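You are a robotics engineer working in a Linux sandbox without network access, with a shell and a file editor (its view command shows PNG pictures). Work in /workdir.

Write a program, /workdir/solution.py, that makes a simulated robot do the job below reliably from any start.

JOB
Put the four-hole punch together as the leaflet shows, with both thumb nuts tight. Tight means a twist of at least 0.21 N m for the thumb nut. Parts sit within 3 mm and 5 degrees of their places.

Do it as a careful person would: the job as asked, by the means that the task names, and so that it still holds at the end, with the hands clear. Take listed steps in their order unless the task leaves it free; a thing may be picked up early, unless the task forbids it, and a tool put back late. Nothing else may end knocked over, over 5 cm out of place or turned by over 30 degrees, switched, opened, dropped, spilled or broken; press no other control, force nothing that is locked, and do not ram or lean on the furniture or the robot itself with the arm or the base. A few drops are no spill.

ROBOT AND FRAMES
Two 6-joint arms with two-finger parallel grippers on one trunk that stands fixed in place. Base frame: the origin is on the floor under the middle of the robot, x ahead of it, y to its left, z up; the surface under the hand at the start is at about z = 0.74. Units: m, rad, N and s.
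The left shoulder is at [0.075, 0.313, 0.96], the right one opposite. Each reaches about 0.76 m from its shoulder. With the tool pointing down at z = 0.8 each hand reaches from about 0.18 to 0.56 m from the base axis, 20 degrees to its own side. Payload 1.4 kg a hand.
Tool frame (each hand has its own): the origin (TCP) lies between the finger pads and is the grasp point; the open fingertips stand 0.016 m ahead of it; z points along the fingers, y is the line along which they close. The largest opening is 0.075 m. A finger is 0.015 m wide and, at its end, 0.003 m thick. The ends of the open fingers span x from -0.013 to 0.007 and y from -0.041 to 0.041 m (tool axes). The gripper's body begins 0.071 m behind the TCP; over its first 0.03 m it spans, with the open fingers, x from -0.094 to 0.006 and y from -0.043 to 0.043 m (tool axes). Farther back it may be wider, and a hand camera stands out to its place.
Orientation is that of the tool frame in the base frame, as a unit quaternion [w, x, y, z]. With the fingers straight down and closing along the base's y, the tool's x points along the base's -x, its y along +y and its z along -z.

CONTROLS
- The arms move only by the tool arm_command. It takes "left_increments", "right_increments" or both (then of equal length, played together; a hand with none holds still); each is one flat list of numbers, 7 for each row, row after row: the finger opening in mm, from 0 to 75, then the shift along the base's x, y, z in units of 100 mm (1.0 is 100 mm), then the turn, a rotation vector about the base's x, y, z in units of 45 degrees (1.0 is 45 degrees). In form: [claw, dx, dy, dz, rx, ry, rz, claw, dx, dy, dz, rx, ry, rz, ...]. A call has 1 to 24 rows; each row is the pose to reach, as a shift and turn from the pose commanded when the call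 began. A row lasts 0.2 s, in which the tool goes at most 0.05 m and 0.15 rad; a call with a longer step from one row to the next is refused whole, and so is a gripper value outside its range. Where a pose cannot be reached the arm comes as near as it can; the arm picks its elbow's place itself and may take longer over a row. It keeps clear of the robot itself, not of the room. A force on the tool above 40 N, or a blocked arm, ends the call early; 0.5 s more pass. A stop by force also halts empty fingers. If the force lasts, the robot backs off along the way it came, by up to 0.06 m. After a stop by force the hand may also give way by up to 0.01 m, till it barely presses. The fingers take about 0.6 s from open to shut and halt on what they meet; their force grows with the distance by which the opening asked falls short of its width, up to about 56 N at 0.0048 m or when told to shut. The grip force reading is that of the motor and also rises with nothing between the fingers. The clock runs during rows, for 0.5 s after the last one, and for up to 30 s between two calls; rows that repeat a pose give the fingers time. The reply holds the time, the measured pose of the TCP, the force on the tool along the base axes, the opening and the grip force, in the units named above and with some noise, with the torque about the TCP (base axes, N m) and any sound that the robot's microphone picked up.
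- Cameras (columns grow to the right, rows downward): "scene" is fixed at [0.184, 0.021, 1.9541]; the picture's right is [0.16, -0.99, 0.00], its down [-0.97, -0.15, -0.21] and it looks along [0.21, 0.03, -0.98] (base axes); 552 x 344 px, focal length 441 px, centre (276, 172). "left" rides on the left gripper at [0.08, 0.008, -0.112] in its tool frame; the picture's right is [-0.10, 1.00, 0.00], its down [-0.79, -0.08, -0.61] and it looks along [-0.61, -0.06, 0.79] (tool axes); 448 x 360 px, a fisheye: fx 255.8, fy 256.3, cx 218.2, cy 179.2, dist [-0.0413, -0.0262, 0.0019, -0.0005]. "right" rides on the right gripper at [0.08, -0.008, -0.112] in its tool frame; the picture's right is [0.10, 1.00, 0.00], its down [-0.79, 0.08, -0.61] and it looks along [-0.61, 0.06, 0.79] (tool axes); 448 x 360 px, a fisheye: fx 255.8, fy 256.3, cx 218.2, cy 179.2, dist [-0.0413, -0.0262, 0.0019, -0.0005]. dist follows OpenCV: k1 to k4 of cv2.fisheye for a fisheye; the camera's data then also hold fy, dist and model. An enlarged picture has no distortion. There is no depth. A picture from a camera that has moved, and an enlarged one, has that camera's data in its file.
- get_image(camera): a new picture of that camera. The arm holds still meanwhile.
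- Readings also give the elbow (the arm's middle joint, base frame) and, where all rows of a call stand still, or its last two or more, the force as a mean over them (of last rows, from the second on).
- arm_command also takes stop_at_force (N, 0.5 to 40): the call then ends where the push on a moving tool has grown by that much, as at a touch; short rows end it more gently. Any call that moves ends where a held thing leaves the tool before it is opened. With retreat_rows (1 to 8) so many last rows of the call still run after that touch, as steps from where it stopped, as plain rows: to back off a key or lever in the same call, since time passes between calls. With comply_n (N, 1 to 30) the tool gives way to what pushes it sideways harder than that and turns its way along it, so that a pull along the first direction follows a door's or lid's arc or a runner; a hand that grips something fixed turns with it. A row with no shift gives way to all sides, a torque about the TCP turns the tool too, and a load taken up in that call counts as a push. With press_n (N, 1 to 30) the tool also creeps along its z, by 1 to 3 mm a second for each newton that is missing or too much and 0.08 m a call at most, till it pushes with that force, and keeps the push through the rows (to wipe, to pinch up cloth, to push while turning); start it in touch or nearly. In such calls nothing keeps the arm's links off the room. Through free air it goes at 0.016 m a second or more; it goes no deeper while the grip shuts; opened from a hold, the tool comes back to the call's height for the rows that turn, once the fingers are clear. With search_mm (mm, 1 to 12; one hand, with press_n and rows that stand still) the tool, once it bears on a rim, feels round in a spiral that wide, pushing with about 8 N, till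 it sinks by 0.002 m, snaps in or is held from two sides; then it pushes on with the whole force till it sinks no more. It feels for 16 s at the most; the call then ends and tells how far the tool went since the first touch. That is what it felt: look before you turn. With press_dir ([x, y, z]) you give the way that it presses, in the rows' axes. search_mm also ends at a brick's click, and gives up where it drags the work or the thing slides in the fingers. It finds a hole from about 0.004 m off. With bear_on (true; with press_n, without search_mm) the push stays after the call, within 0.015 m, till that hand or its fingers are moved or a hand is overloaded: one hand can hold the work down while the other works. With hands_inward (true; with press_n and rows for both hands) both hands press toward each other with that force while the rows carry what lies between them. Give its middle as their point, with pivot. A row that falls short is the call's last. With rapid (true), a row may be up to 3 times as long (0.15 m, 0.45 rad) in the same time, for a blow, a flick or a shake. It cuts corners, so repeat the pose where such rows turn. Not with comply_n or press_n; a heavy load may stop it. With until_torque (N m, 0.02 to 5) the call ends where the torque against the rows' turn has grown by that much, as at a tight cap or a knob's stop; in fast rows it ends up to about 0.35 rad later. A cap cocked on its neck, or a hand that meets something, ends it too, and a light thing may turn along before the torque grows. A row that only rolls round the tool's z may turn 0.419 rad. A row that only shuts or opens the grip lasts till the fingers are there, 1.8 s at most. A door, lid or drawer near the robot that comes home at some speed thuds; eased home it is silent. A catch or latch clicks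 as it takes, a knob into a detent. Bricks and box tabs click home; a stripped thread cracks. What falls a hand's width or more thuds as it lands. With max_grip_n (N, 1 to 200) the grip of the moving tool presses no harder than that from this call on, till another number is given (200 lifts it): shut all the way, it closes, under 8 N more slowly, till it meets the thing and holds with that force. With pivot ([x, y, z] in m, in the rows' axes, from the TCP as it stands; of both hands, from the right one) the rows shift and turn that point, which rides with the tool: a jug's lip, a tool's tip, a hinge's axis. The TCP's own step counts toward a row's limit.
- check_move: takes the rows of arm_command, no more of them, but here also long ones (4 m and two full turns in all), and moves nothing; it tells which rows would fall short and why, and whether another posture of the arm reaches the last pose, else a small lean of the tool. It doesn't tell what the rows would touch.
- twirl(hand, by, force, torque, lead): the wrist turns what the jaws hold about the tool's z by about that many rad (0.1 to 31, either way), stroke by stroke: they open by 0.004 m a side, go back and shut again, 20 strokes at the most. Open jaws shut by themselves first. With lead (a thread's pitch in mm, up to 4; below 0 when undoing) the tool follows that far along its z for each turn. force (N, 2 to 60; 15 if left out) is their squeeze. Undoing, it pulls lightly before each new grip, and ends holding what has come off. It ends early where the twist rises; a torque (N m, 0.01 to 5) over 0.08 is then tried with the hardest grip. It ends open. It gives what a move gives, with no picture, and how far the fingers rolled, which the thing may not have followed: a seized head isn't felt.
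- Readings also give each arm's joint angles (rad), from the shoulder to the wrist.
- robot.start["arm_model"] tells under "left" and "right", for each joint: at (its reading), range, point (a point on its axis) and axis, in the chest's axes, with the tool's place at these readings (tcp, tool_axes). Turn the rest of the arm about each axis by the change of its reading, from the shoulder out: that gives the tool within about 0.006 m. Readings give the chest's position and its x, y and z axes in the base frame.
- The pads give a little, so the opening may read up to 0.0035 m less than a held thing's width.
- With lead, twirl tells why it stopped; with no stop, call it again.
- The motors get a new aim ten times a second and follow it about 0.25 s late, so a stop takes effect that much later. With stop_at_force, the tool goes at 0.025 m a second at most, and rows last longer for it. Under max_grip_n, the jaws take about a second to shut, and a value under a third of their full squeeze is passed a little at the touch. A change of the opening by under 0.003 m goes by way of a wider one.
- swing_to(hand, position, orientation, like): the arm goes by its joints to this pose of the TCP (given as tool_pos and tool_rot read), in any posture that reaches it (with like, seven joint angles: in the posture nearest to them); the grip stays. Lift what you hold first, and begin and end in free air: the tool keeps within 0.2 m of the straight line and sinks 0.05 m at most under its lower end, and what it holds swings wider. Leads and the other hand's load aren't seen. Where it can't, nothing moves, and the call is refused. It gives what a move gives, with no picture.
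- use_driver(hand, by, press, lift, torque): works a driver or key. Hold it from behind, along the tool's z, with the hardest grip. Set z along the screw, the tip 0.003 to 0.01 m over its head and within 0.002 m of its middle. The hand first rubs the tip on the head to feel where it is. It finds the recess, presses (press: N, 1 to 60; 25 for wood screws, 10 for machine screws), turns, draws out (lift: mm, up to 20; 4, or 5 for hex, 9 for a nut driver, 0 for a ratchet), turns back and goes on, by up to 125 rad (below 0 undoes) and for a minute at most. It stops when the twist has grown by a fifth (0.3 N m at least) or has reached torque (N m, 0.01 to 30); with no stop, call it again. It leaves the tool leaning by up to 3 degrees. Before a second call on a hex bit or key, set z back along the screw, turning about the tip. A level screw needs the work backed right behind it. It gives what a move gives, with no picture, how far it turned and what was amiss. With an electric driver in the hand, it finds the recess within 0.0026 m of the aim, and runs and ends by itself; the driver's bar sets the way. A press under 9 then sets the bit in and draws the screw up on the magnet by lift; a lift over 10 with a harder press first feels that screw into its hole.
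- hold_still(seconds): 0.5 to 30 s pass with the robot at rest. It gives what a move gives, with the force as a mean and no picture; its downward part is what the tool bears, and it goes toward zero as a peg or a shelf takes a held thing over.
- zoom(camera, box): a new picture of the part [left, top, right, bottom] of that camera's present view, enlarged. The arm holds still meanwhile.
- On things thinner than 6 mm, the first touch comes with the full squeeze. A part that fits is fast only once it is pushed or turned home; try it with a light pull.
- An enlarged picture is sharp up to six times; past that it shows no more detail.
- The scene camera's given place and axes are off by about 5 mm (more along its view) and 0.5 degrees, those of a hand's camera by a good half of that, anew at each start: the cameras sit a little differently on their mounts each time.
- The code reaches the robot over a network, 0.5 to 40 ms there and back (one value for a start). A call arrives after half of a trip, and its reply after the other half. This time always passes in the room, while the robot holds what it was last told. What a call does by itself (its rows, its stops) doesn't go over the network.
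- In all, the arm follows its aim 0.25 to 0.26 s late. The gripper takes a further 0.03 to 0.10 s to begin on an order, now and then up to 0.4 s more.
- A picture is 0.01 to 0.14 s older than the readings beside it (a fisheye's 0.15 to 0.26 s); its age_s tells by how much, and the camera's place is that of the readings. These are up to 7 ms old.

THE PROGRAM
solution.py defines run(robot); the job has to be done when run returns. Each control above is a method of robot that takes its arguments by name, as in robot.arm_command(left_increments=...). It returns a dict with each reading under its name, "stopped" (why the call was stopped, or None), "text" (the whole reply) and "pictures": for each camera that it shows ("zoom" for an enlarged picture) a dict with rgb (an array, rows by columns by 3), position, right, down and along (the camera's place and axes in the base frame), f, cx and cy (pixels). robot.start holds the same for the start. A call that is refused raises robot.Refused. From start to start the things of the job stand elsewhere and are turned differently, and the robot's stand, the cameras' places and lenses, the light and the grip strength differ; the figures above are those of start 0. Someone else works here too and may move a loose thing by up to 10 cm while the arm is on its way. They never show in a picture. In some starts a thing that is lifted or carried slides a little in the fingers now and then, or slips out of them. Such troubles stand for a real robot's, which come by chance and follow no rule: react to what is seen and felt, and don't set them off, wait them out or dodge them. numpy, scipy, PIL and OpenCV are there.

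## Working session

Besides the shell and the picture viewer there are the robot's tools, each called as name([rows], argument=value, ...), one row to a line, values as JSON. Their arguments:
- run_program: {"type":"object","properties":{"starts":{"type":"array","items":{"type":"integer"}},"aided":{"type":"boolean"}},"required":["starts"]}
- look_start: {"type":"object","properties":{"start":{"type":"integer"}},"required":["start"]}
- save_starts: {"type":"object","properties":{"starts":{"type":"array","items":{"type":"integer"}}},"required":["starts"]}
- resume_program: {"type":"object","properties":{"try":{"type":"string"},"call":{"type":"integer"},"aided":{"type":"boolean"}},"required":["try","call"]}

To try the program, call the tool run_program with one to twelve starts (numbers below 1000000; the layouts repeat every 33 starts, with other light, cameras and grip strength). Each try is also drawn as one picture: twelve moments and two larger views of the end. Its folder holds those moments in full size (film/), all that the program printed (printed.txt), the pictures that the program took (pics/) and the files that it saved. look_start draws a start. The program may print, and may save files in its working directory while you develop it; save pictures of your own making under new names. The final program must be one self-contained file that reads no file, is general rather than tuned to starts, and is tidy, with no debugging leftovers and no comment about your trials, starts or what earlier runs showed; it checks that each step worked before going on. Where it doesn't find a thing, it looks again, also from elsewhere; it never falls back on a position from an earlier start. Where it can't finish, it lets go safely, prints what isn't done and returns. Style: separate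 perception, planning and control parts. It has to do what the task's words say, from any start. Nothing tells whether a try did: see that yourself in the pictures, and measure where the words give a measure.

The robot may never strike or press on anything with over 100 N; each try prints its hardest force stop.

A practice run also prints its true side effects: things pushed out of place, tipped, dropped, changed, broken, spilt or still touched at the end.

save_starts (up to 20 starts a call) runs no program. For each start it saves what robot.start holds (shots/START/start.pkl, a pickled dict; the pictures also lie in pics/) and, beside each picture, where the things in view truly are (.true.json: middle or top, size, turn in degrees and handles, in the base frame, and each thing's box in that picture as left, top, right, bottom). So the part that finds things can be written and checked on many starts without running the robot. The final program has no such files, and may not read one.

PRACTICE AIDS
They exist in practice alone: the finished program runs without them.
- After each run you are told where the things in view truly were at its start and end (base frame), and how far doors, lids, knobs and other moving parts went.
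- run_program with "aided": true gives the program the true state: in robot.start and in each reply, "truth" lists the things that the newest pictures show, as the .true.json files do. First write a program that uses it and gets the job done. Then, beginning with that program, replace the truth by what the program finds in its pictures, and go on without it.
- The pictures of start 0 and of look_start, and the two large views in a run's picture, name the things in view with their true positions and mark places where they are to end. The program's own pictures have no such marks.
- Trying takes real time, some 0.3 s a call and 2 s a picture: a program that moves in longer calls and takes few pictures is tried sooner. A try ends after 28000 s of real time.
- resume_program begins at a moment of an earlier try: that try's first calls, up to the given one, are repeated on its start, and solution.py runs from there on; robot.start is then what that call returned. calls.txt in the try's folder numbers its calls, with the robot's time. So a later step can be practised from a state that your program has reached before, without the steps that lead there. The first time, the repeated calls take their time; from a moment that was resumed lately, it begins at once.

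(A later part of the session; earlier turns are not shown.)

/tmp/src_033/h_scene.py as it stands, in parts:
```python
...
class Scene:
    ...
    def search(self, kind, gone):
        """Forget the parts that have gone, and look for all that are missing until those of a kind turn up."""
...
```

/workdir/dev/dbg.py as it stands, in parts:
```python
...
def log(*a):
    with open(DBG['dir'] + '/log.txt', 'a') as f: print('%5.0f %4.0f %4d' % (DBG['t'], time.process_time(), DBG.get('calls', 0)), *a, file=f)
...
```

```bash
cd /workdir && awk '$3>=331 && $3<=440' runs/033_start0/log.txt | cut -c1-200
```

```text
  517   56  331 PICK thumb nut left [339.9  84.9 747.8] tilt 0 cost 0.8 pitch 0 elbow 1.54 final
  523   56  335  close 945 c0.87 e0.71 [0. 0. 0. 0.]
  523   56  335  fit 0.78 [ 4.8  0.4 -0.   0.5 -0.1 -0.5]
  523   56  335  delta [ 7.2  5.5  0.   0.5 -1.9  0.2] no truth
  531   56  338  closed 0.0267 55.9 miss [ 1.5 -2.6  2.3  0.8 -0.7  1.2]
  533   56  340  held [-1.   0.  12.3] [  1.8 -10.1   0.1  -1.2  -0.4   1. ] 0.89 no truth
  538   56  342  held [-2.2 -0.3 13.3] [-0.  -3.6  0.  -0.1  0.   0.1] 0.88 no truth
  538   57  343  ref 0.85 847 [ 8.4  2.8  3.2  0.3 -1.2 -0.4] sd [2.8 1.9 1.3 0.2 0.2 0.5]
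  544   57  345   nut landed open 26.6 grip 55.8 moment [0.05, -0.01, 0.0] tcp [-0.3 -1.2 27.9] yaw -79.1
  552   57  347   nut turned 18 open 26.6 grip 56.4 moment [0.08, -0.09, 0.08] tcp [ 2.5  3.1 25.5] yaw 46.2
  554   57  348   nut pulled open 26.6 grip 56.9 moment [0.1, -0.16, 0.0] tcp [ 1.9  4.1 26.4] yaw 46.2
  564   57  354   reply arm_command ['stopped in row 4 (left hand): the torque grew by the amount asked; the commanded pose is now the measured one']
  564   57  354   nut stopped open 25.6 grip 15.7 moment [0.02, -0.04, -0.03] tcp [-0.4 -7.  18.5] yaw -102.5
  578   57  367   twists [-0.26, -0.12, -0.13, 0.04, -0.02, 0.12, 0.05, 0.37, 0.43]
  578   57  367   nut tight open 26.9 grip 55.5 moment [-0.04, -0.27, 0.43] tcp [ 1.4  3.5 17. ] yaw -96.5
  578   57  367   nut turns 0.0
  582   57  371  ref 0.64 709 [ 4.8 10.7 -3.8  0.2 -0.3  0.5] sd [2.5 1.6 1.6 0.2 0.2 0.4]
  585   57  373  ref 0.71 704 [-1.3 -8.5  6.1 -0.8 -0.8  0.4] sd [2.3 2.5 3.  0.4 0.1 0.3]
  585   58  373  seat wide 0.33 -> 0.75 [81.  43.3 -0.3 -1.   0.4 -0.5] [-17.8 -32.7  -0.   -0.6  -0.7   6.9]
  585   58  373  done thumb nut 77 2 0.75 [-17.8 -32.7  -0.   -0.6  -0.7   6.9] False no truth
  589   58  375 LAG [-14.8   1.  -22.   35.5   9.6   8.6] elbow 2.08
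  589   58  375  ref 0.70 898 [-8.3 -3.   2.7  1.1  2.7 -0.6] sd [1.6 2.5 2.2 0.4 0.1 0.2]
  589   59  375  seat wide 0.30 -> 0.71 [107.3  -1.3  -0.1  -0.5   0.9  -0.4] [-17.4 -29.6   3.   -0.6  -0.7   6.9]
  589   59  375  done thumb nut 79 3 0.71 [-17.4 -29.6   3.   -0.6  -0.7   6.9] False no truth
  589   59  375 DOUBT the thumb nut doesn't sit right
  589   59  375 SEATED thumb nut
  594   60  376 PICK thumb nut right [ 438.4 -286.   746.1] tilt 0 cost 1.9 pitch 0 elbow 1.59 final
  600   60  380  close 940 c0.89 e0.71 [0.  0.  6.7 6.7]
  600   60  380  fit 0.82 [ 0.9 -2.9  0.   1.  -0.8  0.7]
  600   60  380  delta [ 0.9 -4.1 -0.   0.9 -1.2 -0. ] no truth
  607   60  383  closed 0.0266 55.6 miss [  1.7 -12.8   2.7   4.2   0.7   2.1]
  609   60  385  held [ 1.2  0.  11.4] [ 2.1 -9.8  0.1 -1.1  0.2  1.4] 0.82 no truth
  617   60  388  held [ 0.2  0.2 12.8] [-0.7 -0.1 -0.   0.1  0.  -0.1] 0.84 no truth
  617   60  389  ref 0.86 1936 [ 0.1  7.2 11.3  0.7  0.5  1.1] sd [2.2 1.9 1.  0.1 0.1 0.4]
  623   60  391   nut landed open 26.6 grip 56.0 moment [0.05, -0.04, 0.02] tcp [-2.8 -1.  26.8] yaw -36.5
  632   60  393   nut turned 18 open 26.2 grip 56.0 moment [-0.13, 0.14, 0.02] tcp [ 0.4 -1.4 23.4] yaw 88.7
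  633   60  394   nut pulled open 26.2 grip 56.4 moment [0.13, 0.05, -0.02] tcp [ 0.1 -2.1 23.5] yaw 88.2
  646   61  400   reply arm_command ['stopped in row 11 (right hand): the torque grew by the amount asked; the commanded pose is now the measured one']
  646   61  400   nut stopped open 25.3 grip 15.9 moment [-0.08, 0.04, -0.05] tcp [-16.9  -5.1  18.2] yaw -168.4
  663   61  415   twists [0.15, 0.23, 0.19, 0.25, 0.27, 0.31, 0.39, 0.4, 0.37, 0.39, 0.48]
  663   61  415   nut tight open 24.8 grip 54.5 moment [-0.45, -0.17, 0.48] tcp [  7.  -11.1  15.4] yaw -57.8
  663   61  415   nut turns 0.0
  667   61  419  ref 0.82 1080 [-7.6  1.7 -3.5  0.2 -0.5  0.6] sd [2.  1.7 1.  0.2 0.1 0.3]
  671   61  421  ref 0.68 904 [ 12.1 -15.2 -12.4   1.7  -0.9  -3. ] sd [1.7 2.4 2.4 0.4 0.1 0.3]
  671   62  421  seat wide 0.49 -> 0.55 [ 28.8 114.5   0.   -2.9  -1.3   0.1] [-15.4 -43.1  -0.    1.7   0.5   7. ]
  671   62  421  done thumb nut 86 2 0.55 [-15.4 -43.1  -0.    1.7   0.5   7. ] False no truth
  674   62  423  ref 0.75 692 [ 4.5 -5.3 15.3 -0.   0.4 -0.5] sd [2.5 2.6 3.2 0.4 0.1 0.3]
  674   63  423  seat wide 0.35 -> 0.51 [49.2 45.3 -0.6 -2.  -0.8  0.1] [-33.3   7.6  -1.9   0.8   0.2   7.1]
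  674   63  423  done thumb nut 88 3 0.51 [-33.3   7.6  -1.9   0.8   0.2   7.1] False no truth
  674   63  423 DOUBT the thumb nut doesn't sit right
  674   63  423 SEATED thumb nut
  681   63  424 PICK spring left [475.3 346.6 755.4] tilt 0 cost 0.9 pitch 0 elbow 1.29 final
  688   64  428  close 350 c0.90 e0.84 [-6.5  0.   0.   0. ]
  688   64  428  fit 0.79 [-4.1  2.5 -0.  -0.4 -0.6  0.2]
  688   64  428  delta [-12.7   2.    0.    1.6  -1.1  -3. ] truth [477. 348. 753.] tilt 0 yaw 77.0 err [-0.  -2.4 -0.6]
  695   64  431  closed 0.0144 55.8 miss [20.1 12.1 -7.9 -0.9 -6.9  2.7]
  697   64  433  held [-5.3  0.  11.5] [ 3.  56.2 -1.  -1.1 -0.5  4. ] 0.75 truth [480. 350. 780.] tilt 1 yaw 79.0 err [ 1.8 -5.5 -4.5]
  700   64  435 LAG [-19.   30.7 -34.4  34.    1.9  16.5] elbow 1.07
  700   64  435  held [-7.1 -0.5 15.6] [ 2.5 -5.1 -0.8 -3.7 -1.3  6. ] 0.86 truth [478. 179. 837.] tilt 5 yaw 133.0 err [ 7.8 -5.5 -9.4]
  700   64  436 LAG [-18.9  31.  -35.   34.3   1.9  16.5] elbow 1.07
  700   64  436  ref 0.76 1567 [-6.6 -6.3 -3.8 -0.2 -0.4 -1.1] sd [1.9 2.  1.  0.1 0.1 0.3]
  703   64  438   gap [-5.3 -5.3] [ -7.6 -25.7   2.3   3.7  -3.4  -5.2] [1.1, 0.0, 1.2]
  704   64  439   gap [-5.8 -5.8] [ -7.5 -27.7   2.3   3.8  -3.4  -5.7] [-0.1, -0.7, 3.1]
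  704   64  439 SETBACK the spring finds nothing beside its seat
```

```bash
cd /workdir && for s in 5 9 12; do echo == $s; grep -E " nut |twists|PICK thumb|done thumb|reply" runs/033_start$s/log.txt | sed -e 's/the commanded pose is now the measured one//' -e 's/the torque grew by the amount asked/TQ/' | cut -c1-170 ; done
```

```text
== 5
   66   20  108 blob 0.80 [ 286. -311.   12.] 4 OK thumb nut t0 1027 c0.94 e0.70 | thumb nut t180 871 c0.93 e0.54 | spring t0 372 c0.91 e0.25
   66   20  108 blob 0.77 [328. 364.   6.] 4 OK spring t0 364 c0.74 e0.66 | thumb nut t180 0 c-0.06 e0.39 | thumb nut t0 -126 c-0.09 e0.29
   66   22  108 blob 0.75 [646. 430.   6.] 4 OK spring t0 357 c0.69 e0.66 | thumb nut t180 45 c-0.06 e0.43 | thumb nut t0 -9 c-0.03 e0.36
   66   28  108 blob 0.62 [ 427. -368.   23.] 4 OK thumb nut t0 781 c0.86 e0.58 | thumb nut t180 665 c0.89 e0.44
   66   28  108 thing thumb nut [ 286.  -310.7  746.9] yaw 0 tilt 0
   66   28  108 thing thumb nut [ 429.1 -366.   752.4] yaw 0 tilt 0
  510   48  378 PICK thumb nut right [ 286.  -310.7  746.9] tilt 0 cost 0.8 pitch 0 elbow 2.09 final
  536   49  392   nut landed open 26.5 grip 52.8 moment [0.04, 0.06, 0.01] tcp [ 0.8 -3.3 27.2] yaw -39.9
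  544   49  394   nut turned 18 open 26.0 grip 53.2 moment [-0.11, 0.09, 0.03] tcp [ 0.4  3.7 24. ] yaw 85.1
  546   49  395   nut pulled open 26.0 grip 52.6 moment [0.11, 0.08, -0.01] tcp [-0.   3.5 24.5] yaw 84.9
  559   49  401   nut stroke open 27.4 grip 14.1 moment [-0.04, 0.08, 0.08] tcp [ 0.7  3.2 16.3] yaw 85.2
  572   49  406   nut stroke open 27.6 grip 14.9 moment [-0.03, -0.17, 0.05] tcp [ 0.8  3.  16.2] yaw 85.3
  584   49  411   nut stroke open 26.8 grip 13.2 moment [-0.04, -0.15, 0.04] tcp [ 0.2  3.7 15.6] yaw 85.6
  597   49  416   nut stroke open 25.6 grip 13.9 moment [-0.04, -0.04, 0.06] tcp [ 0.7  3.9 15.8] yaw 85.6
  609   49  421   nut stroke open 25.3 grip 14.9 moment [-0.01, -0.12, 0.1] tcp [ 0.3  2.2 16.4] yaw 85.2
  622   49  426   nut stroke open 25.7 grip 9.0 moment [-0.02, -0.1, 0.0] tcp [ 1.1  2.3 15.7] yaw 85.1
  635   49  431   nut stroke open 25.9 grip 9.4 moment [-0.05, -0.1, 0.06] tcp [ 1.2  1.5 15.6] yaw 85.1
  647   49  436   nut stroke open 25.5 grip 9.8 moment [-0.07, -0.08, 0.04] tcp [ 1.5  2.1 17.1] yaw 85.4
  660   49  441   reply arm_command ['stopped in row 17 (right hand): TQ; ']
  660   49  441   nut stopped open 26.3 grip 13.4 moment [0.05, -0.06, 0.03] tcp [ 0.4  4.2 16.6] yaw 92.7
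  676   49  454   twists [0.15, 0.21, 0.22, 0.28, 0.2, 0.35, 0.34, 0.35, 0.52]
  676   49  454   nut tight open 25.3 grip 53.1 moment [-0.12, 0.37, 0.52] tcp [ 2.7 -3.9 17.1] yaw -57.2
  676   49  454   nut turns 5.5
  684   50  460  done thumb nut 78 2 0.50 [-56.5 -81.5  -7.7   2.5  -0.    0.1] True no truth
  684   51  460 PICK thumb nut right [ 429.1 -366.   752.4] tilt 0 cost 6.4 pitch 8 elbow 1.57 relay
  718   52  477 PICK thumb nut left [326.    6.  746.5] tilt 0 cost 0.9 pitch 0 elbow 1.33 final
  744   53  491   nut landed open 26.5 grip 53.2 moment [-0.01, 0.03, -0.05] tcp [-2.3 -0.1 22.8] yaw -73.5
  752   53  493   nut turned 18 open 26.5 grip 53.0 moment [0.08, -0.04, 0.03] tcp [-1.7  1.5 22.2] yaw 51.6
  753   53  494   nut pulled open 26.5 grip 52.8 moment [0.14, -0.08, 0.04] tcp [-2.2  1.9 23. ] yaw 51.6
  763   53  499   nut setback the fingers missed the thumb nut on its stud
  767   53  503   nut setback the fingers missed the thumb nut on its stud
  772   53  507   nut setback the fingers missed the thumb nut on its stud
  777   53  511   nut setback the fingers missed the thumb nut on its stud
  782   53  515   nut setback the fingers missed the thumb nut on its stud
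  786   53  519   nut setback the fingers missed the thumb nut on its stud
  791   53  523   nut setback the fingers missed the thumb nut on its stud
  796   53  527   nut setback the fingers missed the thumb nut on its stud
  800   53  531   nut setback the fingers missed the thumb nut on its stud
  805   53  535   nut setback the fingers missed the thumb nut on its stud
  810   53  539   nut setback the fingers missed the thumb nut on its stud
  814   53  543   nut setback the fingers missed the thumb nut on its stud
  819   53  547   nut setback the fingers missed the thumb nut on its stud
  823   53  551   nut setback the fingers missed the thumb nut on its stud
  828   53  555   nut setback the fingers missed the thumb nut on its stud
  832   53  559   nut setback the fingers missed the thumb nut on its stud
  837   53  563   nut setback the fingers missed the thumb nut on its stud
  841   53  567   nut setback the fingers missed the thumb nut on its stud
  845   53  570 FAILED a thumb nut doesn't come tight
== 9
   68   21  108 blob 0.82 [ 361. -449.   12.] 4 OK thumb nut t0 821 c0.85 e0.59 | thumb nut t180 717 c0.84 e0.48 | spring t0 365 c0.98 e0.30
   68   21  108 blob 0.81 [523. 388.   6.] 4 OK spring t0 357 c0.85 e0.63 | thumb nut t180 48 c0.05 e0.37 | thumb nut t0 12 c0.04 e0.33
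   68   22  108 blob 0.74 [337. 331.   6.] 4 OK spring t0 301 c0.65 e0.63 | thumb nut t180 -125 c-0.18 e0.36 | thumb nut t0 -178 c-0.17 e0.29
   68   23  108 blob 0.69 [544.  -5.  17.] 4 OK spring t0 370 c0.75 e0.60 | thumb nut t180 35 c-0.01 e0.38 | thumb nut t0 -9 c-0.02 e0.35
   68   24  108 blob 0.69 [ 730. -329.    6.] 4 OK thumb nut t0 809 c0.89 e0.66 | thumb nut t180 806 c0.91 e0.59 | spring t0 314 c0.73 e0.22
   68   34  108 thing thumb nut [ 360.6 -446.5  745.5] yaw -0 tilt 0
   68   34  108 thing thumb nut [ 725.4 -330.5  746.3] yaw 0 tilt 0
  539   52  343 PICK thumb nut right [ 725.4 -330.5  746.3] tilt 0 cost 7.3 pitch 53 elbow 0.76 relay
  568   54  359 PICK thumb nut right [ 320.  -134.   746.5] tilt 0 cost 0.8 pitch 0 elbow 1.75 final
  594   55  373   nut landed open 25.1 grip 54.6 moment [0.02, 0.02, -0.02] tcp [ 1.4 -2.9 30.5] yaw -45.1
  603   55  375   nut turned 18 open 25.1 grip 53.9 moment [-0.03, 0.02, 0.05] tcp [ 1.4  2.4 30.6] yaw 80.0
  604   55  376   nut pulled open 25.1 grip 53.9 moment [0.02, -0.03, 0.03] tcp [ 1.7  1.6 39. ] yaw 80.0
  620   55  383   nut landed open 25.1 grip 54.2 moment [0.08, 0.06, 0.02] tcp [-0.8 -2.2 30.4] yaw -45.1
  625   55  384   nut felt open 25.1 grip 54.5 moment [0.01, -0.01, 0.01] tcp [-1.  -7.2 27. ] yaw -45.7
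  633   55  386   nut turned 18 open 25.1 grip 54.0 moment [-0.01, 0.0, -0.02] tcp [-0.8 12.2 27.1] yaw 75.8
  635   55  387   nut pulled open 25.1 grip 54.3 moment [-0.01, -0.03, -0.02] tcp [-1.9 15.5 34.2] yaw 76.2
  651   56  394   nut landed open 25.1 grip 53.9 moment [0.06, 0.08, 0.01] tcp [ 1.4 -3.5 31.1] yaw -45.1
  656   56  395   nut felt open 25.1 grip 54.3 moment [0.05, 0.01, 0.02] tcp [ 3.4 -3.3 31.3] yaw -44.9
  664   56  397   nut turned 18 open 25.1 grip 53.7 moment [-0.13, -0.21, -0.03] tcp [-0.2  2.8 28. ] yaw 75.6
  666   56  398   nut pulled open 25.1 grip 54.1 moment [0.08, -0.23, -0.01] tcp [-1.5  5.  29.2] yaw 75.8
  681   56  404   nut stroke open 25.5 grip 15.2 moment [0.02, -0.02, 0.03] tcp [-0.1  4.4 20.7] yaw 75.3
  693   56  409   nut stroke open 25.8 grip 15.3 moment [-0.04, -0.23, 0.07] tcp [ 0.   3.9 20.5] yaw 76.0
  706   56  414   nut stroke open 25.6 grip 14.9 moment [-0.07, 0.0, 0.03] tcp [-0.3  3.4 20.5] yaw 75.4
  719   56  419   nut stroke open 26.9 grip 14.7 moment [-0.02, 0.05, 0.09] tcp [ 0.1  5.7 20.2] yaw 75.8
  732   56  424   nut stroke open 27.5 grip 15.0 moment [-0.01, -0.01, 0.19] tcp [-0.3  5.9 19.9] yaw 76.0
  744   56  429   nut stroke open 25.6 grip 11.7 moment [-0.01, 0.12, 0.07] tcp [ 0.8  5.  21.4] yaw 75.5
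  758   56  434   nut stroke open 25.7 grip 15.3 moment [-0.02, 0.08, 0.02] tcp [-0.   4.8 20.7] yaw 75.4
  771   56  439   nut stroke open 26.9 grip 13.2 moment [-0.03, -0.17, 0.13] tcp [ 0.3  4.7 20. ] yaw 76.0
  784   56  444   nut stroke open 25.3 grip 13.2 moment [-0.06, -0.12, 0.02] tcp [-1.2  1.6 21.3] yaw 75.6
  794   56  449   reply arm_command ['stopped in row 3 (right hand): TQ; ']
  794   56  449   nut stopped open 25.9 grip 12.4 moment [0.07, -0.06, -0.02] tcp [ 1.9 -0.7 21.1] yaw -73.5
  806   56  461   twists [0.2, 0.18, 0.32, 0.37, 0.31, 0.41, 0.39, 0.44]
  806   56  461   nut tight open 26.7 grip 54.6 moment [-0.1, 0.02, 0.44] tcp [ 1.7 -0.5 21.1] yaw -60.1
  806   56  461   nut turns 6.2
  814   56  467  done thumb nut 89 2 0.74 [-16.9 -11.   -0.   -0.2   0.2   0.1] True no truth
  814   57  467 PICK thumb nut right [ 360.6 -446.5  745.5] tilt 0 cost 7.8 pitch 53 elbow 2.51 relay
  819   58  471 SETBACK the thumb nut lies differently
  824   59  474 PICK thumb nut right [ 363.4 -449.5  749.6] tilt 33 cost 6.9 pitch 5 elbow 1.65 relay
  856   60  491 PICK thumb nut left [288.  -34.  746.5] tilt 0 cost 1.0 pitch 0 elbow 1.34 final
  884   60  506   nut landed open 26.3 grip 54.0 moment [0.01, 0.07, 0.0] tcp [-1.5  2.9 27.2] yaw -88.9
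  892   60  508   nut turned 18 open 26.2 grip 53.3 moment [0.21, 0.29, 0.02] tcp [-0.3 -1.3 24.3] yaw 36.2
  894   61  509   nut pulled open 26.2 grip 54.3 moment [0.08, -0.13, -0.03] tcp [-0.5 -0.9 25.5] yaw 35.9
  905   61  515   reply arm_command ['stopped in row 3 (left hand): TQ; ']
  905   61  515   nut stopped open 26.9 grip 15.5 moment [0.06, 0.02, 0.11] tcp [-0.3  1.6 15.4] yaw -94.8
  911   61  521   twists [0.25, 0.63]
  911   61  521   nut tight open 25.8 grip 53.9 moment [-0.03, -0.22, 0.63] tcp [-1.   2.6 15. ] yaw -90.5
  911   61  521   nut turns 0.0
  918   62  527  done thumb nut 100 2 0.77 [-16.2 -16.5  -1.6  -0.2  -0.    7.1] False no truth
  921   63  529  done thumb nut 102 3 0.72 [-24.7 -19.   -0.   -0.1  -0.1   7.3] False no truth
  921   63  529 DOUBT the thumb nut doesn't sit right
== 12
   67   20  108 blob 0.81 [370. 469.  12.] 4 OK spring t0 371 c0.81 e0.70 | thumb nut t180 71 c-0.07 e0.46 | thumb nut t0 -22 c-0.06 e0.38
   67   22  108 blob 0.80 [ 583. -344.   12.] 4 OK thumb nut t34 657 c0.80 e0.58 | thumb nut t23 598 c0.67 e0.52 | thumb nut t23 525 c0.60 e0.47
   67   25  108 blob 0.72 [646. 319.   6.] 4 OK spring t0 360 c0.72 e0.61 | thumb nut t180 65 c0.04 e0.38 | thumb nut t0 7 c0.06 e0.29
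   67   26  108 blob 0.70 [ 343. -167.   12.] 4 OK thumb nut t0 962 c0.95 e0.67 | thumb nut t180 845 c0.94 e0.54 | spring t0 336 c0.89 e0.24
   67   30  108 thing thumb nut [ 344.5 -169.   746.8] yaw 0 tilt 0
   67   30  108 thing thumb nut [ 584.5 -343.3  750.8] yaw 1 tilt 34
  963  106  672 PICK thumb nut right [ 344.5 -169.   746.8] tilt 0 cost 0.7 pitch 0 elbow 1.81 final
  988  107  686   nut landed open 26.3 grip 50.9 moment [0.03, 0.05, 0.0] tcp [ 0.4 -2.3 28. ] yaw -39.9
  996  107  688   nut turned 18 open 26.3 grip 50.7 moment [0.02, 0.44, 0.01] tcp [-0.3  4.8 25.5] yaw 84.5
  997  107  689   nut pulled open 26.3 grip 51.2 moment [0.2, 0.04, 0.05] tcp [-1.4  4.8 26.6] yaw 84.3
 1011  107  695   nut stroke open 25.7 grip 8.8 moment [-0.09, 0.07, 0.07] tcp [ 0.4  3.6 17.9] yaw 85.5
 1023  107  700   nut stroke open 25.4 grip 14.8 moment [-0.11, 0.29, 0.09] tcp [ 0.7  1.2 18.1] yaw 85.2
 1038  107  705   nut stroke open 25.7 grip 14.9 moment [-0.05, -0.02, 0.07] tcp [-0.3  3.3 17.2] yaw 85.2
 1050  107  710   nut stroke open 25.6 grip 8.9 moment [-0.06, -0.12, 0.05] tcp [ 0.4  4.4 17.9] yaw 85.4
 1063  107  715   nut stroke open 25.7 grip 9.7 moment [-0.02, 0.13, 0.03] tcp [ 0.8  4.5 18.9] yaw 85.0
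 1076  107  720   nut stroke open 25.5 grip 14.3 moment [-0.06, 0.17, 0.04] tcp [ 0.5  4.8 18.5] yaw 85.4
 1088  107  725   nut stroke open 25.7 grip 9.5 moment [-0.07, -0.16, 0.08] tcp [ 0.   4.  17.9] yaw 85.2
 1101  107  730   nut stroke open 25.6 grip 9.5 moment [-0.07, -0.14, 0.02] tcp [ 0.3  4.2 17.9] yaw 85.4
 1114  107  735   nut stroke open 25.7 grip 9.2 moment [-0.06, -0.11, 0.1] tcp [ 0.8  3.6 17.9] yaw 85.7
 1124  107  740   reply arm_command ['stopped in row 4 (right hand): TQ; ']
 1124  107  740   nut stopped open 25.3 grip 9.2 moment [-0.02, -0.07, 0.02] tcp [ 0.8  0.5 18.1] yaw -66.8
 1138  107  754   twists [0.13, 0.16, 0.22, 0.25, 0.25, 0.29, 0.32, 0.4, 0.4, 0.48]
 1138  107  754   nut tight open 26.9 grip 51.0 moment [-0.13, 0.33, 0.48] tcp [ 2.2 -2.3 17.6] yaw -59.5
 1138  107  754   nut turns 6.2
 1146  109  760  done thumb nut 116 2 0.59 [ -4.8 -39.5  -0.    1.8   0.1   0.5] True no truth
 1146  110  760 PICK thumb nut right [ 584.5 -343.3  750.8] tilt 34 cost 6.9 pitch 9 elbow 0.90 relay
 1154  112  764 SETBACK the thumb nut lies differently
 1160  113  767 PICK thumb nut right [ 586.8 -344.2  746. ] tilt 1 cost 11.2 pitch 23 elbow 0.63 relay
 1169  114  772 SETBACK the thumb nut lies differently
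 1174  115  775 PICK thumb nut right [ 589.8 -346.5  748.8] tilt 36 cost 8.3 pitch 51 elbow 0.83 relay
 1209  116  794 PICK thumb nut left [340.   70.  746.5] tilt 0 cost 0.9 pitch 0 elbow 1.45 final
 1236  117  808   nut landed open 26.8 grip 50.5 moment [0.06, -0.07, 0.04] tcp [-2.  -2.  32.6] yaw -84.2
 1244  117  810   nut turned 18 open 26.8 grip 50.8 moment [-0.07, 0.07, 0.04] tcp [ 3.   3.8 30.2] yaw 41.0
 1245  117  811   nut pulled open 26.8 grip 51.2 moment [0.03, -0.16, 0.04] tcp [ 2.3  4.7 31.5] yaw 41.0
 1259  117  817   nut stroke open 26.7 grip 12.7 moment [-0.01, 0.06, 0.09] tcp [ 2.9  2.2 23.9] yaw 41.1
 1272  117  822   nut stroke open 25.6 grip 14.2 moment [0.03, 0.19, 0.07] tcp [ 3.   3.3 24.3] yaw 41.1
 1284  117  827   nut stroke open 26.0 grip 9.5 moment [0.14, 0.12, 0.06] tcp [ 3.4  3.9 23.3] yaw 41.2
 1297  117  832   nut stroke open 25.7 grip 13.9 moment [-0.03, 0.15, 0.09] tcp [ 4.   4.5 22.7] yaw 41.4
 1309  117  837   nut stroke open 25.7 grip 9.3 moment [-0.03, -0.03, 0.11] tcp [ 3.3  2.8 23.2] yaw 41.2
 1322  117  842   nut stroke open 25.7 grip 9.5 moment [-0.03, 0.02, 0.04] tcp [ 3.5  3.1 23.7] yaw 41.1
 1335  117  847   nut stroke open 25.6 grip 9.7 moment [-0.05, -0.12, 0.09] tcp [ 3.4  4.  22.6] yaw 41.5
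 1348  117  852   nut stroke open 25.5 grip 14.6 moment [0.0, 0.09, 0.09] tcp [ 3.3  3.8 22.2] yaw 41.4
 1360  117  857   nut stroke open 25.4 grip 8.8 moment [-0.08, 0.01, 0.06] tcp [ 3.8  2.8 22.7] yaw 41.2
 1371  117  862   reply arm_command ['stopped in row 8 (left hand): TQ; ']
 1371  117  862   nut stopped open 26.1 grip 11.5 moment [-0.1, -0.02, 0.03] tcp [-6.1 -1.6 23.8] yaw -173.1
 1384  117  874   twists [0.17, 0.21, 0.16, 0.21, 0.29, 0.31, 0.35, 0.52]
 1384  117  874   nut tight open 25.8 grip 51.4 moment [-0.01, -0.13, 0.52] tcp [ 0.2 -2.1 21.8] yaw -99.6
 1384  117  874   nut turns 6.2
 1391  118  880  done thumb nut 128 2 0.74 [-20.8  -4.   -0.    0.7  -0.5   0.5] True no truth
```

```bash
cd /workdir && cat > dev/nuts.py <<'E'
import sys,glob,re
for run in sys.argv[1:]:
  for f in sorted(glob.glob('runs/%s_start*/log.txt'%run)):
    held=None; cur=None; out=[]
    for l in open(f):
        if ' held [' in l: held=[float(x) for x in re.search(r'held \[(.*?)\] \[(.*?)\]',l).group(1).split()]; d=[float(x) for x in re.search(r'held \[(.*?)\] \[(.*?)\]',l).group(2).split()]; held=[a+b for a,b in zip(held,d[3:])]
        m=re.search(r' nut (\w+).* open ([\d.]+).*tcp \[(.*?)\] yaw (\S+)',l)
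        if m:
            z=float(m.group(3).split()[2]); k=m.group(1)
            if k=='landed': out.append('\n   h %.1f land %.1f'%(held[2]+6.5-16,z))
            elif k=='stroke': out.append('%.1f'%z)
            else: out.append('%s %.1f'%(k,z)+(' y%.0f'%float(m.group(4)) if k in('stopped','tight') else ''))
        if 'nut setback' in l and (not out or out[-1]!='MISS'): out.append('MISS')
        if 'done thumb' in l: out.append('DONE '+re.search(r'\[(.*?)\]',l).group(1).split()[-1])
        if 'SETBACK' in l and 'nut' in l and 'differently' not in l: out.append(l.split('SETBACK')[1].strip())
    print(f.split('/')[1],' '.join(out))
E
python3 dev/nuts.py 030 033 | cut -c1-260
```

```text
030_start0 
   h 4.2 land 28.3 turned 28.6 pulled 38.0 
   h 4.4 land 27.5 felt 24.2 turned 24.9 pulled 32.6 
   h 4.4 land 27.4 felt 27.5 turned 24.6 pulled 26.1 20.1 19.5 20.0 20.0 20.6 20.6 20.7 20.8 20.8 stopped 20.8 y-115 tight 18.7 y-96 
   h 3.5 land 31.2 turned 27.7 pulled 28.3 stopped 19.3 y-74 tight 19.9 y-59
030_start1 
030_start11 
030_start12 
   h 6.4 land 25.9 turned 22.9 pulled 24.4 20.6 21.2 21.9 21.3 22.5 22.8 22.5 22.1 23.1 stopped 21.8 y-101 tight 23.1 y-48 
   h 4.9 land 28.4 turned 29.1 pulled 35.1 
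   h 5.4 land 28.9 felt 25.3 turned 25.9 pulled 32.0 
   h 5.2 land 28.3 felt 28.6 turned 26.1 pulled 27.5 19.8 20.0 20.3 19.4 20.5 20.6 20.9 19.4 20.2 stopped 20.4 y-108 tight 20.4 y-98
030_start16 
030_start18 
030_start2 
030_start3 
   h 5.6 land 24.0 turned 19.8 pulled 19.9 21.2 21.7 20.6 21.5 20.4 20.3 20.8 20.0 20.7 stopped 24.8 y-128 
   h 5.3 land 10.1 turned 10.2 pulled 9.3 the thumb nut has come off its stud 
   h 5.1 land 10.4 
   h 3.6 land 9.2 the thumb nut has gone from its place
030_start5 
   h 7.6 land 28.0 turned 24.8 pulled 25.1 22.6 22.4 22.5 22.2 22.3 22.9 22.9 22.8 23.8 stopped 24.7 y-107 tight 23.3 y-73 
   h 3.3 land 23.9 turned 23.3 pulled 24.0 19.3 19.0 19.0 19.3 18.7 19.3 19.0 18.5 stopped 18.7 y125 tight 18.9 y-92
030_start7 
   h 6.7 land 27.3 turned 21.9 pulled 22.5 20.5 24.4 21.3 23.8 19.3 22.4 22.0 19.5 20.4 21.3 the thumb nut has come off its stud 
   h 6.6 land 29.8 turned 27.5 pulled 29.3 21.7 21.2 21.3 21.7 22.0 21.9 24.4 22.5 stopped 20.8 y77 tight 22.5 y-93 the thumb nut can't be turned as it is held the thumb nut has gone from its place no thumb nut is within reach no thumb nut is within reach no t
030_start8 
030_start9 
   h 5.0 land 25.2 turned 21.7 pulled 22.7 19.1 20.4 20.0 20.0 20.0 20.2 20.8 20.0 stopped 20.0 y112 tight 20.8 y-60 
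   h 3.7 land 27.3 turned 25.3 pulled 26.4 18.6 stopped 18.0 y-98 tight 17.4 y-92
033_start0 
   h 3.9 land 27.9 turned 25.5 pulled 26.4 stopped 18.5 y-102 tight 17.0 y-96 DONE 6.9 DONE 6.9 
   h 3.2 land 26.8 turned 23.4 pulled 23.5 stopped 18.2 y-168 tight 15.4 y-58 DONE 7. DONE 7.1
033_start12 
   h 6.0 land 28.0 turned 25.5 pulled 26.6 17.9 18.1 17.2 17.9 18.9 18.5 17.9 17.9 17.9 stopped 18.1 y-67 tight 17.6 y-60 DONE 0.5 
   h 8.2 land 32.6 turned 30.2 pulled 31.5 23.9 24.3 23.3 22.7 23.2 23.7 22.6 22.2 22.7 stopped 23.8 y-173 tight 21.8 y-100 DONE 0.5
033_start5 
   h 5.6 land 27.2 turned 24.0 pulled 24.5 16.3 16.2 15.6 15.8 16.4 15.7 15.6 17.1 stopped 16.6 y93 tight 17.1 y-57 DONE 0.1 
   h 3.7 land 22.8 turned 22.2 pulled 23.0 MISS
033_start9 
   h 6.1 land 30.5 turned 30.6 pulled 39.0 
   h 5.9 land 30.4 felt 27.0 turned 27.1 pulled 34.2 
   h 5.7 land 31.1 felt 31.3 turned 28.0 pulled 29.2 20.7 20.5 20.5 20.2 19.9 21.4 20.7 20.0 21.3 stopped 21.1 y-74 tight 21.1 y-60 DONE 0.1 
   h 3.3 land 27.2 turned 24.3 pulled 25.5 stopped 15.4 y-95 tight 15.0 y-90 DONE 7.1 DONE 7.3
```

```bash
cd /workdir && ls runs/033_start0/dbg/*.jpg | sed -n 88,125p | xargs -n1 basename | tr '\n' ' '; cat dev/sheet.py; awk '$3>=440 && $3<=940' runs/033_start0/log.txt | grep -vE "blob|LAG|spot|reply" | cut -c1-190 | head -120
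```

```text
0088_done.jpg 0089_pre.jpg 0090_held.jpg 0091_held.jpg 0092_ref.jpg 0093_held.jpg 0094_held.jpg 0096_pre.jpg 0098_pre.jpg 0099_held.jpg 0100_held.jpg 0101_ref.jpg 0102_held.jpg 0103_held.jpg 0105_pre.jpg 0106_held.jpg 0107_held.jpg 0108_ref.jpg 0109_ref.jpg 0110_ref.jpg 0111_done.jpg 0112_ref.jpg 0113_done.jpg 0116_pre.jpg 0117_held.jpg 0118_held.jpg 0119_ref.jpg 0120_ref.jpg 0121_ref.jpg 0122_done.jpg 0123_ref.jpg 0124_done.jpg 0127_pre.jpg 0128_held.jpg 0129_held.jpg 0130_ref.jpg 0131_ref.jpg 0132_ref.jpg import sys,glob
from PIL import Image, ImageDraw
def sheet(fs,out,cols=3,scale=1.0):
    ims=[Image.open(f).convert('RGB') for f in fs]
    w=int(max(i.width for i in ims)*scale); h=int(max(i.height for i in ims)*scale)
    rows=(len(ims)+cols-1)//cols
    W=Image.new('RGB',(w*cols,h*rows))
    for i,(im,f) in enumerate(zip(ims,fs)):
        if scale!=1: im=im.resize((int(im.width*scale),int(im.height*scale)),Image.LANCZOS)
        ImageDraw.Draw(im).text((3,3),f.split('/')[-1][:-4],fill=(255,0,255))
        W.paste(im,(w*(i%cols),h*(i//cols)))
    W.save(out)
if __name__=='__main__':
    out=sys.argv[1]; cols=int(sys.argv[2]); scale=float(sys.argv[3])
    sheet(sys.argv[4:],out,cols,scale)
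  707   64  441  held [-10.7  -1.8  21.6] [ -6.6 -36.8   0.9  -1.8  -0.3   1.1] 0.84 truth [472. 169. 849.] tilt 3 yaw 133.0 err [ 9.  -6.9 -9.7]
  710   65  443  held [-12.   -2.2  22.6] [ 3.  16.1 -0.7  0.3  0.2  1.5] 0.86 truth [350.  19. 788.] tilt 2 yaw 91.0 err [  5.2 -13.2 -10. ]
  747   68  497 punch fits ['0.58', '0.58', '0.34'] [-0.  -0.   3.  -0.  -0.2 -0. ]
  747   69  497 PICK spring left [350.   0. 753.] tilt 0 cost 0.9 pitch 0 elbow 1.33 final
  754   69  501  close -65 c-0.09 e0.16 [6.7 0.  7.  0. ]
  754   69  501  identify t0 -65 c-0.09 e0.16
  754   69  501 SETBACK the spring has gone from its place
  788   72  553 found spring [346.4  20.9 751.9] tilt 0 truth [347.  25. 753.] tilt 0 yaw 91.0 err [-0.6 -4.1 -1.1]
  788   73  553 PICK spring left [346.4  20.9 751.9] tilt 0 cost 0.9 pitch 0 elbow 1.39 final
  798   73  557  close 336 c0.89 e0.80 [0. 0. 0. 0.]
  798   73  557  fit 0.86 [-5.7  2.6  0.   0.6 -0.  -0.3]
  798   73  557  delta [-13.2   5.4   0.    1.7  -0.4   2.7] truth [347.  25. 753.] tilt 0 yaw 91.0 err [ 1.2 -4.3  1.5]
  805   73  560  closed 0.014 56.2 miss [-1.   1.7 -3.   1.4 -1.   1.5]
  807   73  562  held [-0.6  0.  12.5] [   5.3 -106.2    2.4   -4.9   -0.7    3.8] 0.86 truth [347.  25. 779.] tilt 0 yaw 92.0 err [-1.2 -8.8 -1.8]
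  810   73  564  held [-4.1 -0.6 16.3] [  2.8 -48.7   1.6  -0.9  -0.2   2.4] 0.87 truth [478. 171. 835.] tilt 6 yaw 86.0 err [-0.  -5.3 -7.4]
  810   73  565  ref 0.71 2365 [ 6.3 -3.3 -0.3  2.2  0.7  3.4] sd [1.4 1.5 0.5 0.1 0.1 0.4]
  813   73  567   gap [-3.9 -3.9] [-3.4 -3.5  1.1  9.2  3.6 -4. ] [0.9, 0.3, -0.6]
  814   73  568   gap [-7.1 -7.1] [-3.4 -3.5  1.1  8.9  3.9 -7.2] [0.4, -0.6, 3.3]
  814   73  568 SETBACK the spring finds nothing beside its seat
  817   73  570  held [-4.4 -0.8 18.8] [  3.5 -28.3   2.5  -1.   -0.4   0.6] 0.88 truth [479. 163. 849.] tilt 9 yaw 87.0 err [-0.8 -7.  -8. ]
  820   74  572  in hand wide 0.73 -> 0.89 [  5.7 -75.7   5.6   0.    0.3  -4.9]
  820   74  572  held [-5.  -1.1 19.5] [  5.7 -75.7   5.6   0.    0.3  -4.9] 0.89 truth [354.   5. 786.] tilt 11 yaw 69.0 err [-2.4 -7.9 -0.9]
  858   77  626 punch fits ['0.61', '0.61', '0.33'] [-0.  -0.  -1.8 -0.2 -0.2 -0. ]
  858   77  626 PICK spring left [350.  -0. 753.] tilt 0 cost 0.9 pitch 0 elbow 1.33 final
  868   78  630  close 337 c0.89 e0.83 [0. 0. 0. 0.]
  868   78  630  fit 0.91 [-2.4 -2.1  0.   0.1 -0.8 -0.2]
  868   78  630  delta [-3.4 -1.2  0.   3.9  2.7  0.8] truth [354.   9. 753.] tilt 0 yaw 56.0 err [-0.1 -6.3  0.8]
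  875   78  633  closed 0.0139 56.0 miss [ 0.1 -1.4  2.6  1.1 -2.   1.6]
  877   78  635  held [-1.1  0.  12.4] [   2.7 -110.2    1.3   -3.    -0.4    3.1] 0.84 truth [353.   9. 779.] tilt 1 yaw 58.0 err [-1.5 -8.6 -2. ]
  880   78  637  held [-2.6 -0.3 15.6] [  1.  -75.    0.9  -0.4  -0.3   0.2] 0.85 truth [479. 170. 835.] tilt 6 yaw 64.0 err [-0.4 -3.7 -6.1]
  880   78  638  ref 0.71 2324 [-4.4  1.9  2.4  2.2  1.4  2. ] sd [1.9 1.4 0.5 0.1 0.1 0.4]
  883   78  640   gap [-3. -3.] [ 2.7 -4.8 -0.2  9.6  4.1 -3. ] [-1.1, -0.1, 0.2]
  884   78  641   gap [-3.5 -3.5] [ 1.1 -3.6  1.1  9.9  4.2 -3.4] [-0.1, 1.1, 2.6]
  886   78  642   sound [-6.5 -6.5] ray [-21.8 -22.4 -95. ] slide [-0.6 -0.6]
  890   78  643   settled [-1.9 -5.4 -2.5  0.2 -0.   8.6]
  892   78  644   gap [1.2 1.2] [ 5.4  2.3  0.5 -0.5  0.6  1.2] [-1.0, 0.6, 3.4]
  896   78  648  ref 0.63 1931 [ 5.5  1.1 -3.3 -0.1 -1.1  7.3] sd [1.5 1.2 0.5 0.1 0.1 0.3]
  900   79  650  ref 0.61 1215 [-11.3 -10.5  -7.5   1.1   1.3  -4.1] sd [1.3 2.5 1.9 0.3 0.1 0.2]
  900   79  650  seat wide 0.26 -> 0.50 [28.5 43.1 -0.  -0.3  0.9 -0.3] [-155.8 -164.3   -0.5   -2.9    1.1    0.6]
  900   79  650  done spring 111 2 0.50 [-155.8 -164.3   -0.5   -2.9    1.1    0.6] False truth [473. 159. 803.] tilt 90 yaw -22.0 err [10.1 14.2  1.9]
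  903   79  652  ref 0.67 1007 [  4.4 -11.1  -1.3  -1.8  -1.2   1. ] sd [2.1 2.7 2.9 0.4 0.1 0.3]
  903   80  652  seat wide 0.19 -> 0.33 [19.7 42.6  0.  -0.3  0.7 -0.1] [-326.2  185.5  -20.8    5.9  -10.2    0.8]
  903   80  652  done spring 113 3 0.33 [-326.2  185.5  -20.8    5.9  -10.2    0.8] False truth [473. 159. 803.] tilt 90 yaw -22.0 err [-1.2 -0.3  2.4]
  903   80  652 SETBACK the spring isn't seen on its seat
  983   91  752 PICK spring left [523.2 505.6 754.5] tilt 0 cost 1.3 pitch 0 elbow 0.77 final
  990   92  756  close 339 c0.92 e0.81 [0. 0. 0. 0.]
  990   92  756  fit 0.81 [-14.3   1.   -0.    0.3  -0.1  -0.3]
  990   92  756  delta [-37.1   1.2  -0.    2.5  -0.2  -2.2] truth [526. 507. 753.] tilt 0 yaw -160.0 err [-0.2 -1.1 -0.7]
  998   92  759  closed 0.0143 55.7 miss [0.2 1.9 0.9 1.3 0.2 0.7]
  999   92  761  held [-0.2  0.  13.3] [  4.9 -49.7   0.9  -3.3  -0.5   2.9] 0.93 truth [524. 506. 778.] tilt 1 yaw -159.0 err [ 0.5 -5.2 -3.2]
 1003   92  763  held [-2.8 -0.5 16.2] [  2.3 -66.5   1.1   1.7   0.3  -3.6] 0.90 truth [478. 171. 835.] tilt 6 yaw 171.0 err [ 0.7 -4.  -0. ]
 1003   92  764  ref 0.66 1714 [-9.   4.4 -2.1  1.  -1.2  0.8] sd [1.9 1.7 0.8 0.1 0.1 0.4]
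 1006   92  766   gap [16.5 16.5] [ 8.6 14.5  4.2  7.2  1.3 16.6] [-1.2, 0.7, 8.3]
 1008   92  767   sound [13.5 13.5] ray [-14.4 -28.8 -94.7] slide [1.2 2.4]
 1012   92  768   settled [-2.9 -1.2  1.1 -0.3 -1.2  7.7]
 1014   92  769   gap [0.6 0.6] [ 3.1 19.7  0.1 -3.8 -1.2  0.6] [-1.9, 1.9, 4.2]
 1018   92  773  ref 0.63 1633 [ 17.4  13.3  -2.2  -1.3  -0.6 -11.4] sd [1.4 1.7 0.8 0.1 0.1 0.3]
 1022   93  775  ref 0.60 1220 [-15.9 -18.8  -0.1   1.5   0.2  -3.8] sd [1.4 2.3 1.9 0.3 0.1 0.2]
 1022   93  775  seat wide 0.29 -> 0.40 [  0.5 -94.   -0.3   1.7  -1.9  -2.1] [-134.  -146.9   -0.8   -5.    -1.     2.1]
 1022   93  775  done spring 122 2 0.40 [-134.  -146.9   -0.8   -5.    -1.     2.1] False truth [474. 164. 803.] tilt 71 yaw 39.0 err [ 6.7 10.9  3.9]
 1025   93  777  ref 0.66 991 [  3.7 -12.6  -4.3  -2.2  -1.6   0.8] sd [2.  2.5 2.9 0.4 0.1 0.3]
 1025   94  777  seat wide 0.23 -> 0.32 [  29.  -109.4   -0.1    2.1   -1.1   -2.1] [-435.4  -11.    -2.3    0.8   -8.9    1. ]
 1025   94  777  done spring 124 3 0.32 [-435.4  -11.    -2.3    0.8   -8.9    1. ] False truth [474. 164. 803.] tilt 71 yaw 39.0 err [0.1 1.7 2.6]
 1025   94  777 SETBACK the spring isn't seen on its seat
 1055  100  826 found spring [546.6 182.  746.1] tilt 89 truth [545. 184. 747.] tilt 90 yaw 161.0 err [ 1.6 -2.  -0.9]
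 1108  109  877 PICK spring left [592.2 161.  755.3] tilt 0 cost 2.1 pitch 7 elbow 0.64 final
 1118  109  882  close 287 c0.87 e0.82 [ 6.7  0.   0.  -6.8]
 1118  109  882  fit 0.93 [-6.5  1.8  0.1  0.1  0.9 -0.5]
 1118  109  882  delta [-21.2  15.9   0.    3.4  -2.   -3.6] truth [594. 162. 753.] tilt 0 yaw 103.0 err [ 1.8 -2.7 -1.3]
 1125  109  885  closed 0.0146 56.0 miss [-0.4 -4.9 -1.7  1.1  0.2  3.7]
 1127  110  887  held [ 0.5  0.  11.3] [  3.7 -38.4   2.7  -4.8  -0.9   4.1] 0.87 truth [593. 163. 780.] tilt 0 yaw 103.0 err [-1.2 -6.4 -6.9]
 1129  110  889  held [-3.8 -0.8 15.5] [  5.2 -26.2   4.2   2.8   0.3  -4.1] 0.90 truth [479. 174. 837.] tilt 3 yaw 121.0 err [ 0.5 -4.9 -1.9]
 1129  110  890  ref 0.67 2138 [ 2.3  8.6 -3.   2.  -1.2  1.8] sd [2.  1.4 0.5 0.1 0.1 0.4]
 1133  110  892   gap [10.9 10.9] [53.5 13.7  1.5  7.7 17.4 10.8] [0.9, -0.3, 3.9]
 1134  110  893   sound [7.9 7.9] ray [-19.8 -20.6 -95.8] slide [1.  1.1]
 1139  110  894   settled [ 0.6 -1.6  5.1 -0.8  0.5 10. ]
 1140  110  895   gap [2.5 2.5] [28.1 16.7  1.3 -2.7  5.5  2.4] [0.1, 0.4, 2.0]
 1152  110  898   gap [-7.8 -7.8] [-3.4 -3.7 -0.   3.3 -6.3 -7.7] [0.5, -1.0, 0.1]
 1157  110  902  ref 0.78 1950 [ -1.9 -15.6   1.1  -2.2  -0.2  -6.8] sd [1.4 1.1 0.5 0.1 0.1 0.3]
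 1161  110  904  ref 0.63 1225 [-6.1 -6.4  2.2  1.6 -0.2 -4.5] sd [1.3 2.4 1.9 0.3 0.1 0.2]
 1161  111  904  seat wide 0.32 -> 0.58 [ 33.8 -34.7   0.1   1.2   0.7   0.5] [-211.1   95.3   -7.5   -0.8   -1.9    0.1]
 1161  111  904  done spring 133 2 0.58 [-211.1   95.3   -7.5   -0.8   -1.9    0.1] False truth [478. 168. 808.] tilt 16 yaw 120.0 err [ 2.6 -1.8 -3.8]
 1164  111  906  ref 0.73 996 [ 7.5 -8.9 -0.1 -1.  -0.3  0.2] sd [2.1 2.6 2.9 0.4 0.1 0.3]
 1164  111  906  seat wide 0.25 -> 0.56 [ 20.  -38.6   0.1   1.3   0.4   0.4] [-208.9  121.7   11.2   -0.6   -1.9    0.1]
 1164  111  906  done spring 135 3 0.56 [-208.9  121.7   11.2   -0.6   -1.9    0.1] False truth [478. 168. 808.] tilt 16 yaw 120.0 err [ 1.5 -2.8 -3.7]
 1164  111  906 SETBACK the spring doesn't sit right
 1164  112  906 PICK spring left [479.5 165.2 804.3] tilt 13 cost 1.5 pitch 13 elbow 0.92 final
 1172  112  910  close 56 c0.00 e0.76 [0. 0. 0. 0.]
 1172  114  910  identify t0 46 c0.00 e0.77 | t19 40 c0.00 e0.76 | t27 33 c0.00 e0.77
 1181  114  913  closed 0.0139 55.7 miss [ 1.1  1.5  0.5  0.4 -0.1  0. ]
 1183  114  915  in hand wide 0.75 -> 0.94 [   4.7 -212.7    3.9   -0.4    0.6   -7.2]
 1183  114  915  held [ 0.1  0.  13.9] [   4.7 -212.7    3.9   -0.4    0.6   -7.2] 0.94 truth [479. 167. 832.] tilt 13 yaw 125.0 err [ 2.1 -2.7  3.8]
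 1185  114  917  held [2.4 0.7 7. ] [ 1.8 -0.7  1.5 -2.2 -0.7  4.9] 0.83 truth [475. 169. 827.] tilt 12 yaw 137.0 err [ 1.6 -4.2 -1.7]
 1185  114  918  ref 0.80 1974 [-0.2 -8.6 -2.5  1.1 -1.2  2.4] sd [1.8 1.4 0.6 0.1 0.1 0.4]
 1188  114  920   gap [0.4 0.4] [ 6.  -7.4  3.  10.3  4.6  0.4] [-1.3, 0.5, 3.0]
 1190  114  921   gap [0.1 0.1] [ 4.3 -6.3  3.2 10.2  4.6  0.1] [-0.6, 0.0, 3.9]
 1191  114  922   sound [-2.9 -2.9] ray [-19.6 -19.9 -96. ] slide [-0.2 -0.2]
 1195  114  923   settled [-1.7 -1.5 -0.7 -1.1 -0.4  8.1]
 1197  114  924   gap [0.3 0.3] [ 9.8  6.  -1.   0.1  1.1  0.3] [-2.1, 0.6, 5.6]
 1201  114  928  ref 0.74 1935 [-2.8  1.5  4.   1.3  1.9  3.9] sd [1.4 1.1 0.5 0.1 0.1 0.3]
 1206  115  930  ref 0.61 1201 [-3.3 -4.8 -2.2  0.  -0.8 -4.8] sd [1.3 2.4 1.9 0.3 0.1 0.2]
 1206  115  930  seat wide 0.66 -> 0.62 [-18.1   0.4  -0.2  -0.5   0.5  -0.8] [ 89.4 -71.3  -1.5   1.    3.   -1.1]
 1206  115  930  done spring 142 2 0.66 [-18.1   0.4  -0.2  -0.5   0.5  -0.8] True truth [478. 170. 806.] tilt 0 yaw 140.0 err [ 2.3 -2.5 -2.2]
 1206  115  930 SEATED spring
 1206  115  930 PICK spring left [642.8 114.9 753.2] tilt 0 cost 5.4 pitch 30 elbow 0.51 final
 1210  115  934  close 139 c0.35 e0.47 [ 5.6  5.6 -6.1 -6.1]
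 1210  117  934  identify t0 138 c0.34 e0.46 | t93 130 c0.35 e0.45 | t88 122 c0.34 e0.44
 1210  117  934  fit 0.47 [-0.6  0.7  0.  -1.5  0.3  0.6]
 1210  117  934  delta [ 1.4  3.1  0.   7.1 -6.   0.7] truth [643. 116. 753.] tilt 0 yaw -95.0 err [ 7.  -7.2  0.9]
 1219  117  937  closed 0.0139 56.2 miss [-4.1  2.2  1.6 -1.4 -0.7  1.8]
 1221  117  939  held [ 3.5  0.  13.1] [  4.2  43.  -10.7  -2.8  -1.7  13.4] 0.81 truth [639. 116. 778.] tilt 1 yaw -96.0 err [ 16.2 -10.   -9.4]
```

```bash
cd /workdir && D=runs/033_start0/dbg; python3 dev/sheet.py /tmp/w/s.png 4 0.9 $D/0090_held.jpg $D/0091_held.jpg $D/0093_held.jpg $D/0094_held.jpg $D/0099_held.jpg $D/0100_held.jpg $D/0117_held.jpg $D/0118_held.jpg $D/0092_ref.jpg $D/0108_ref.jpg $D/0119_ref.jpg $D/0130_ref.jpg
```

```text
(no output)
```

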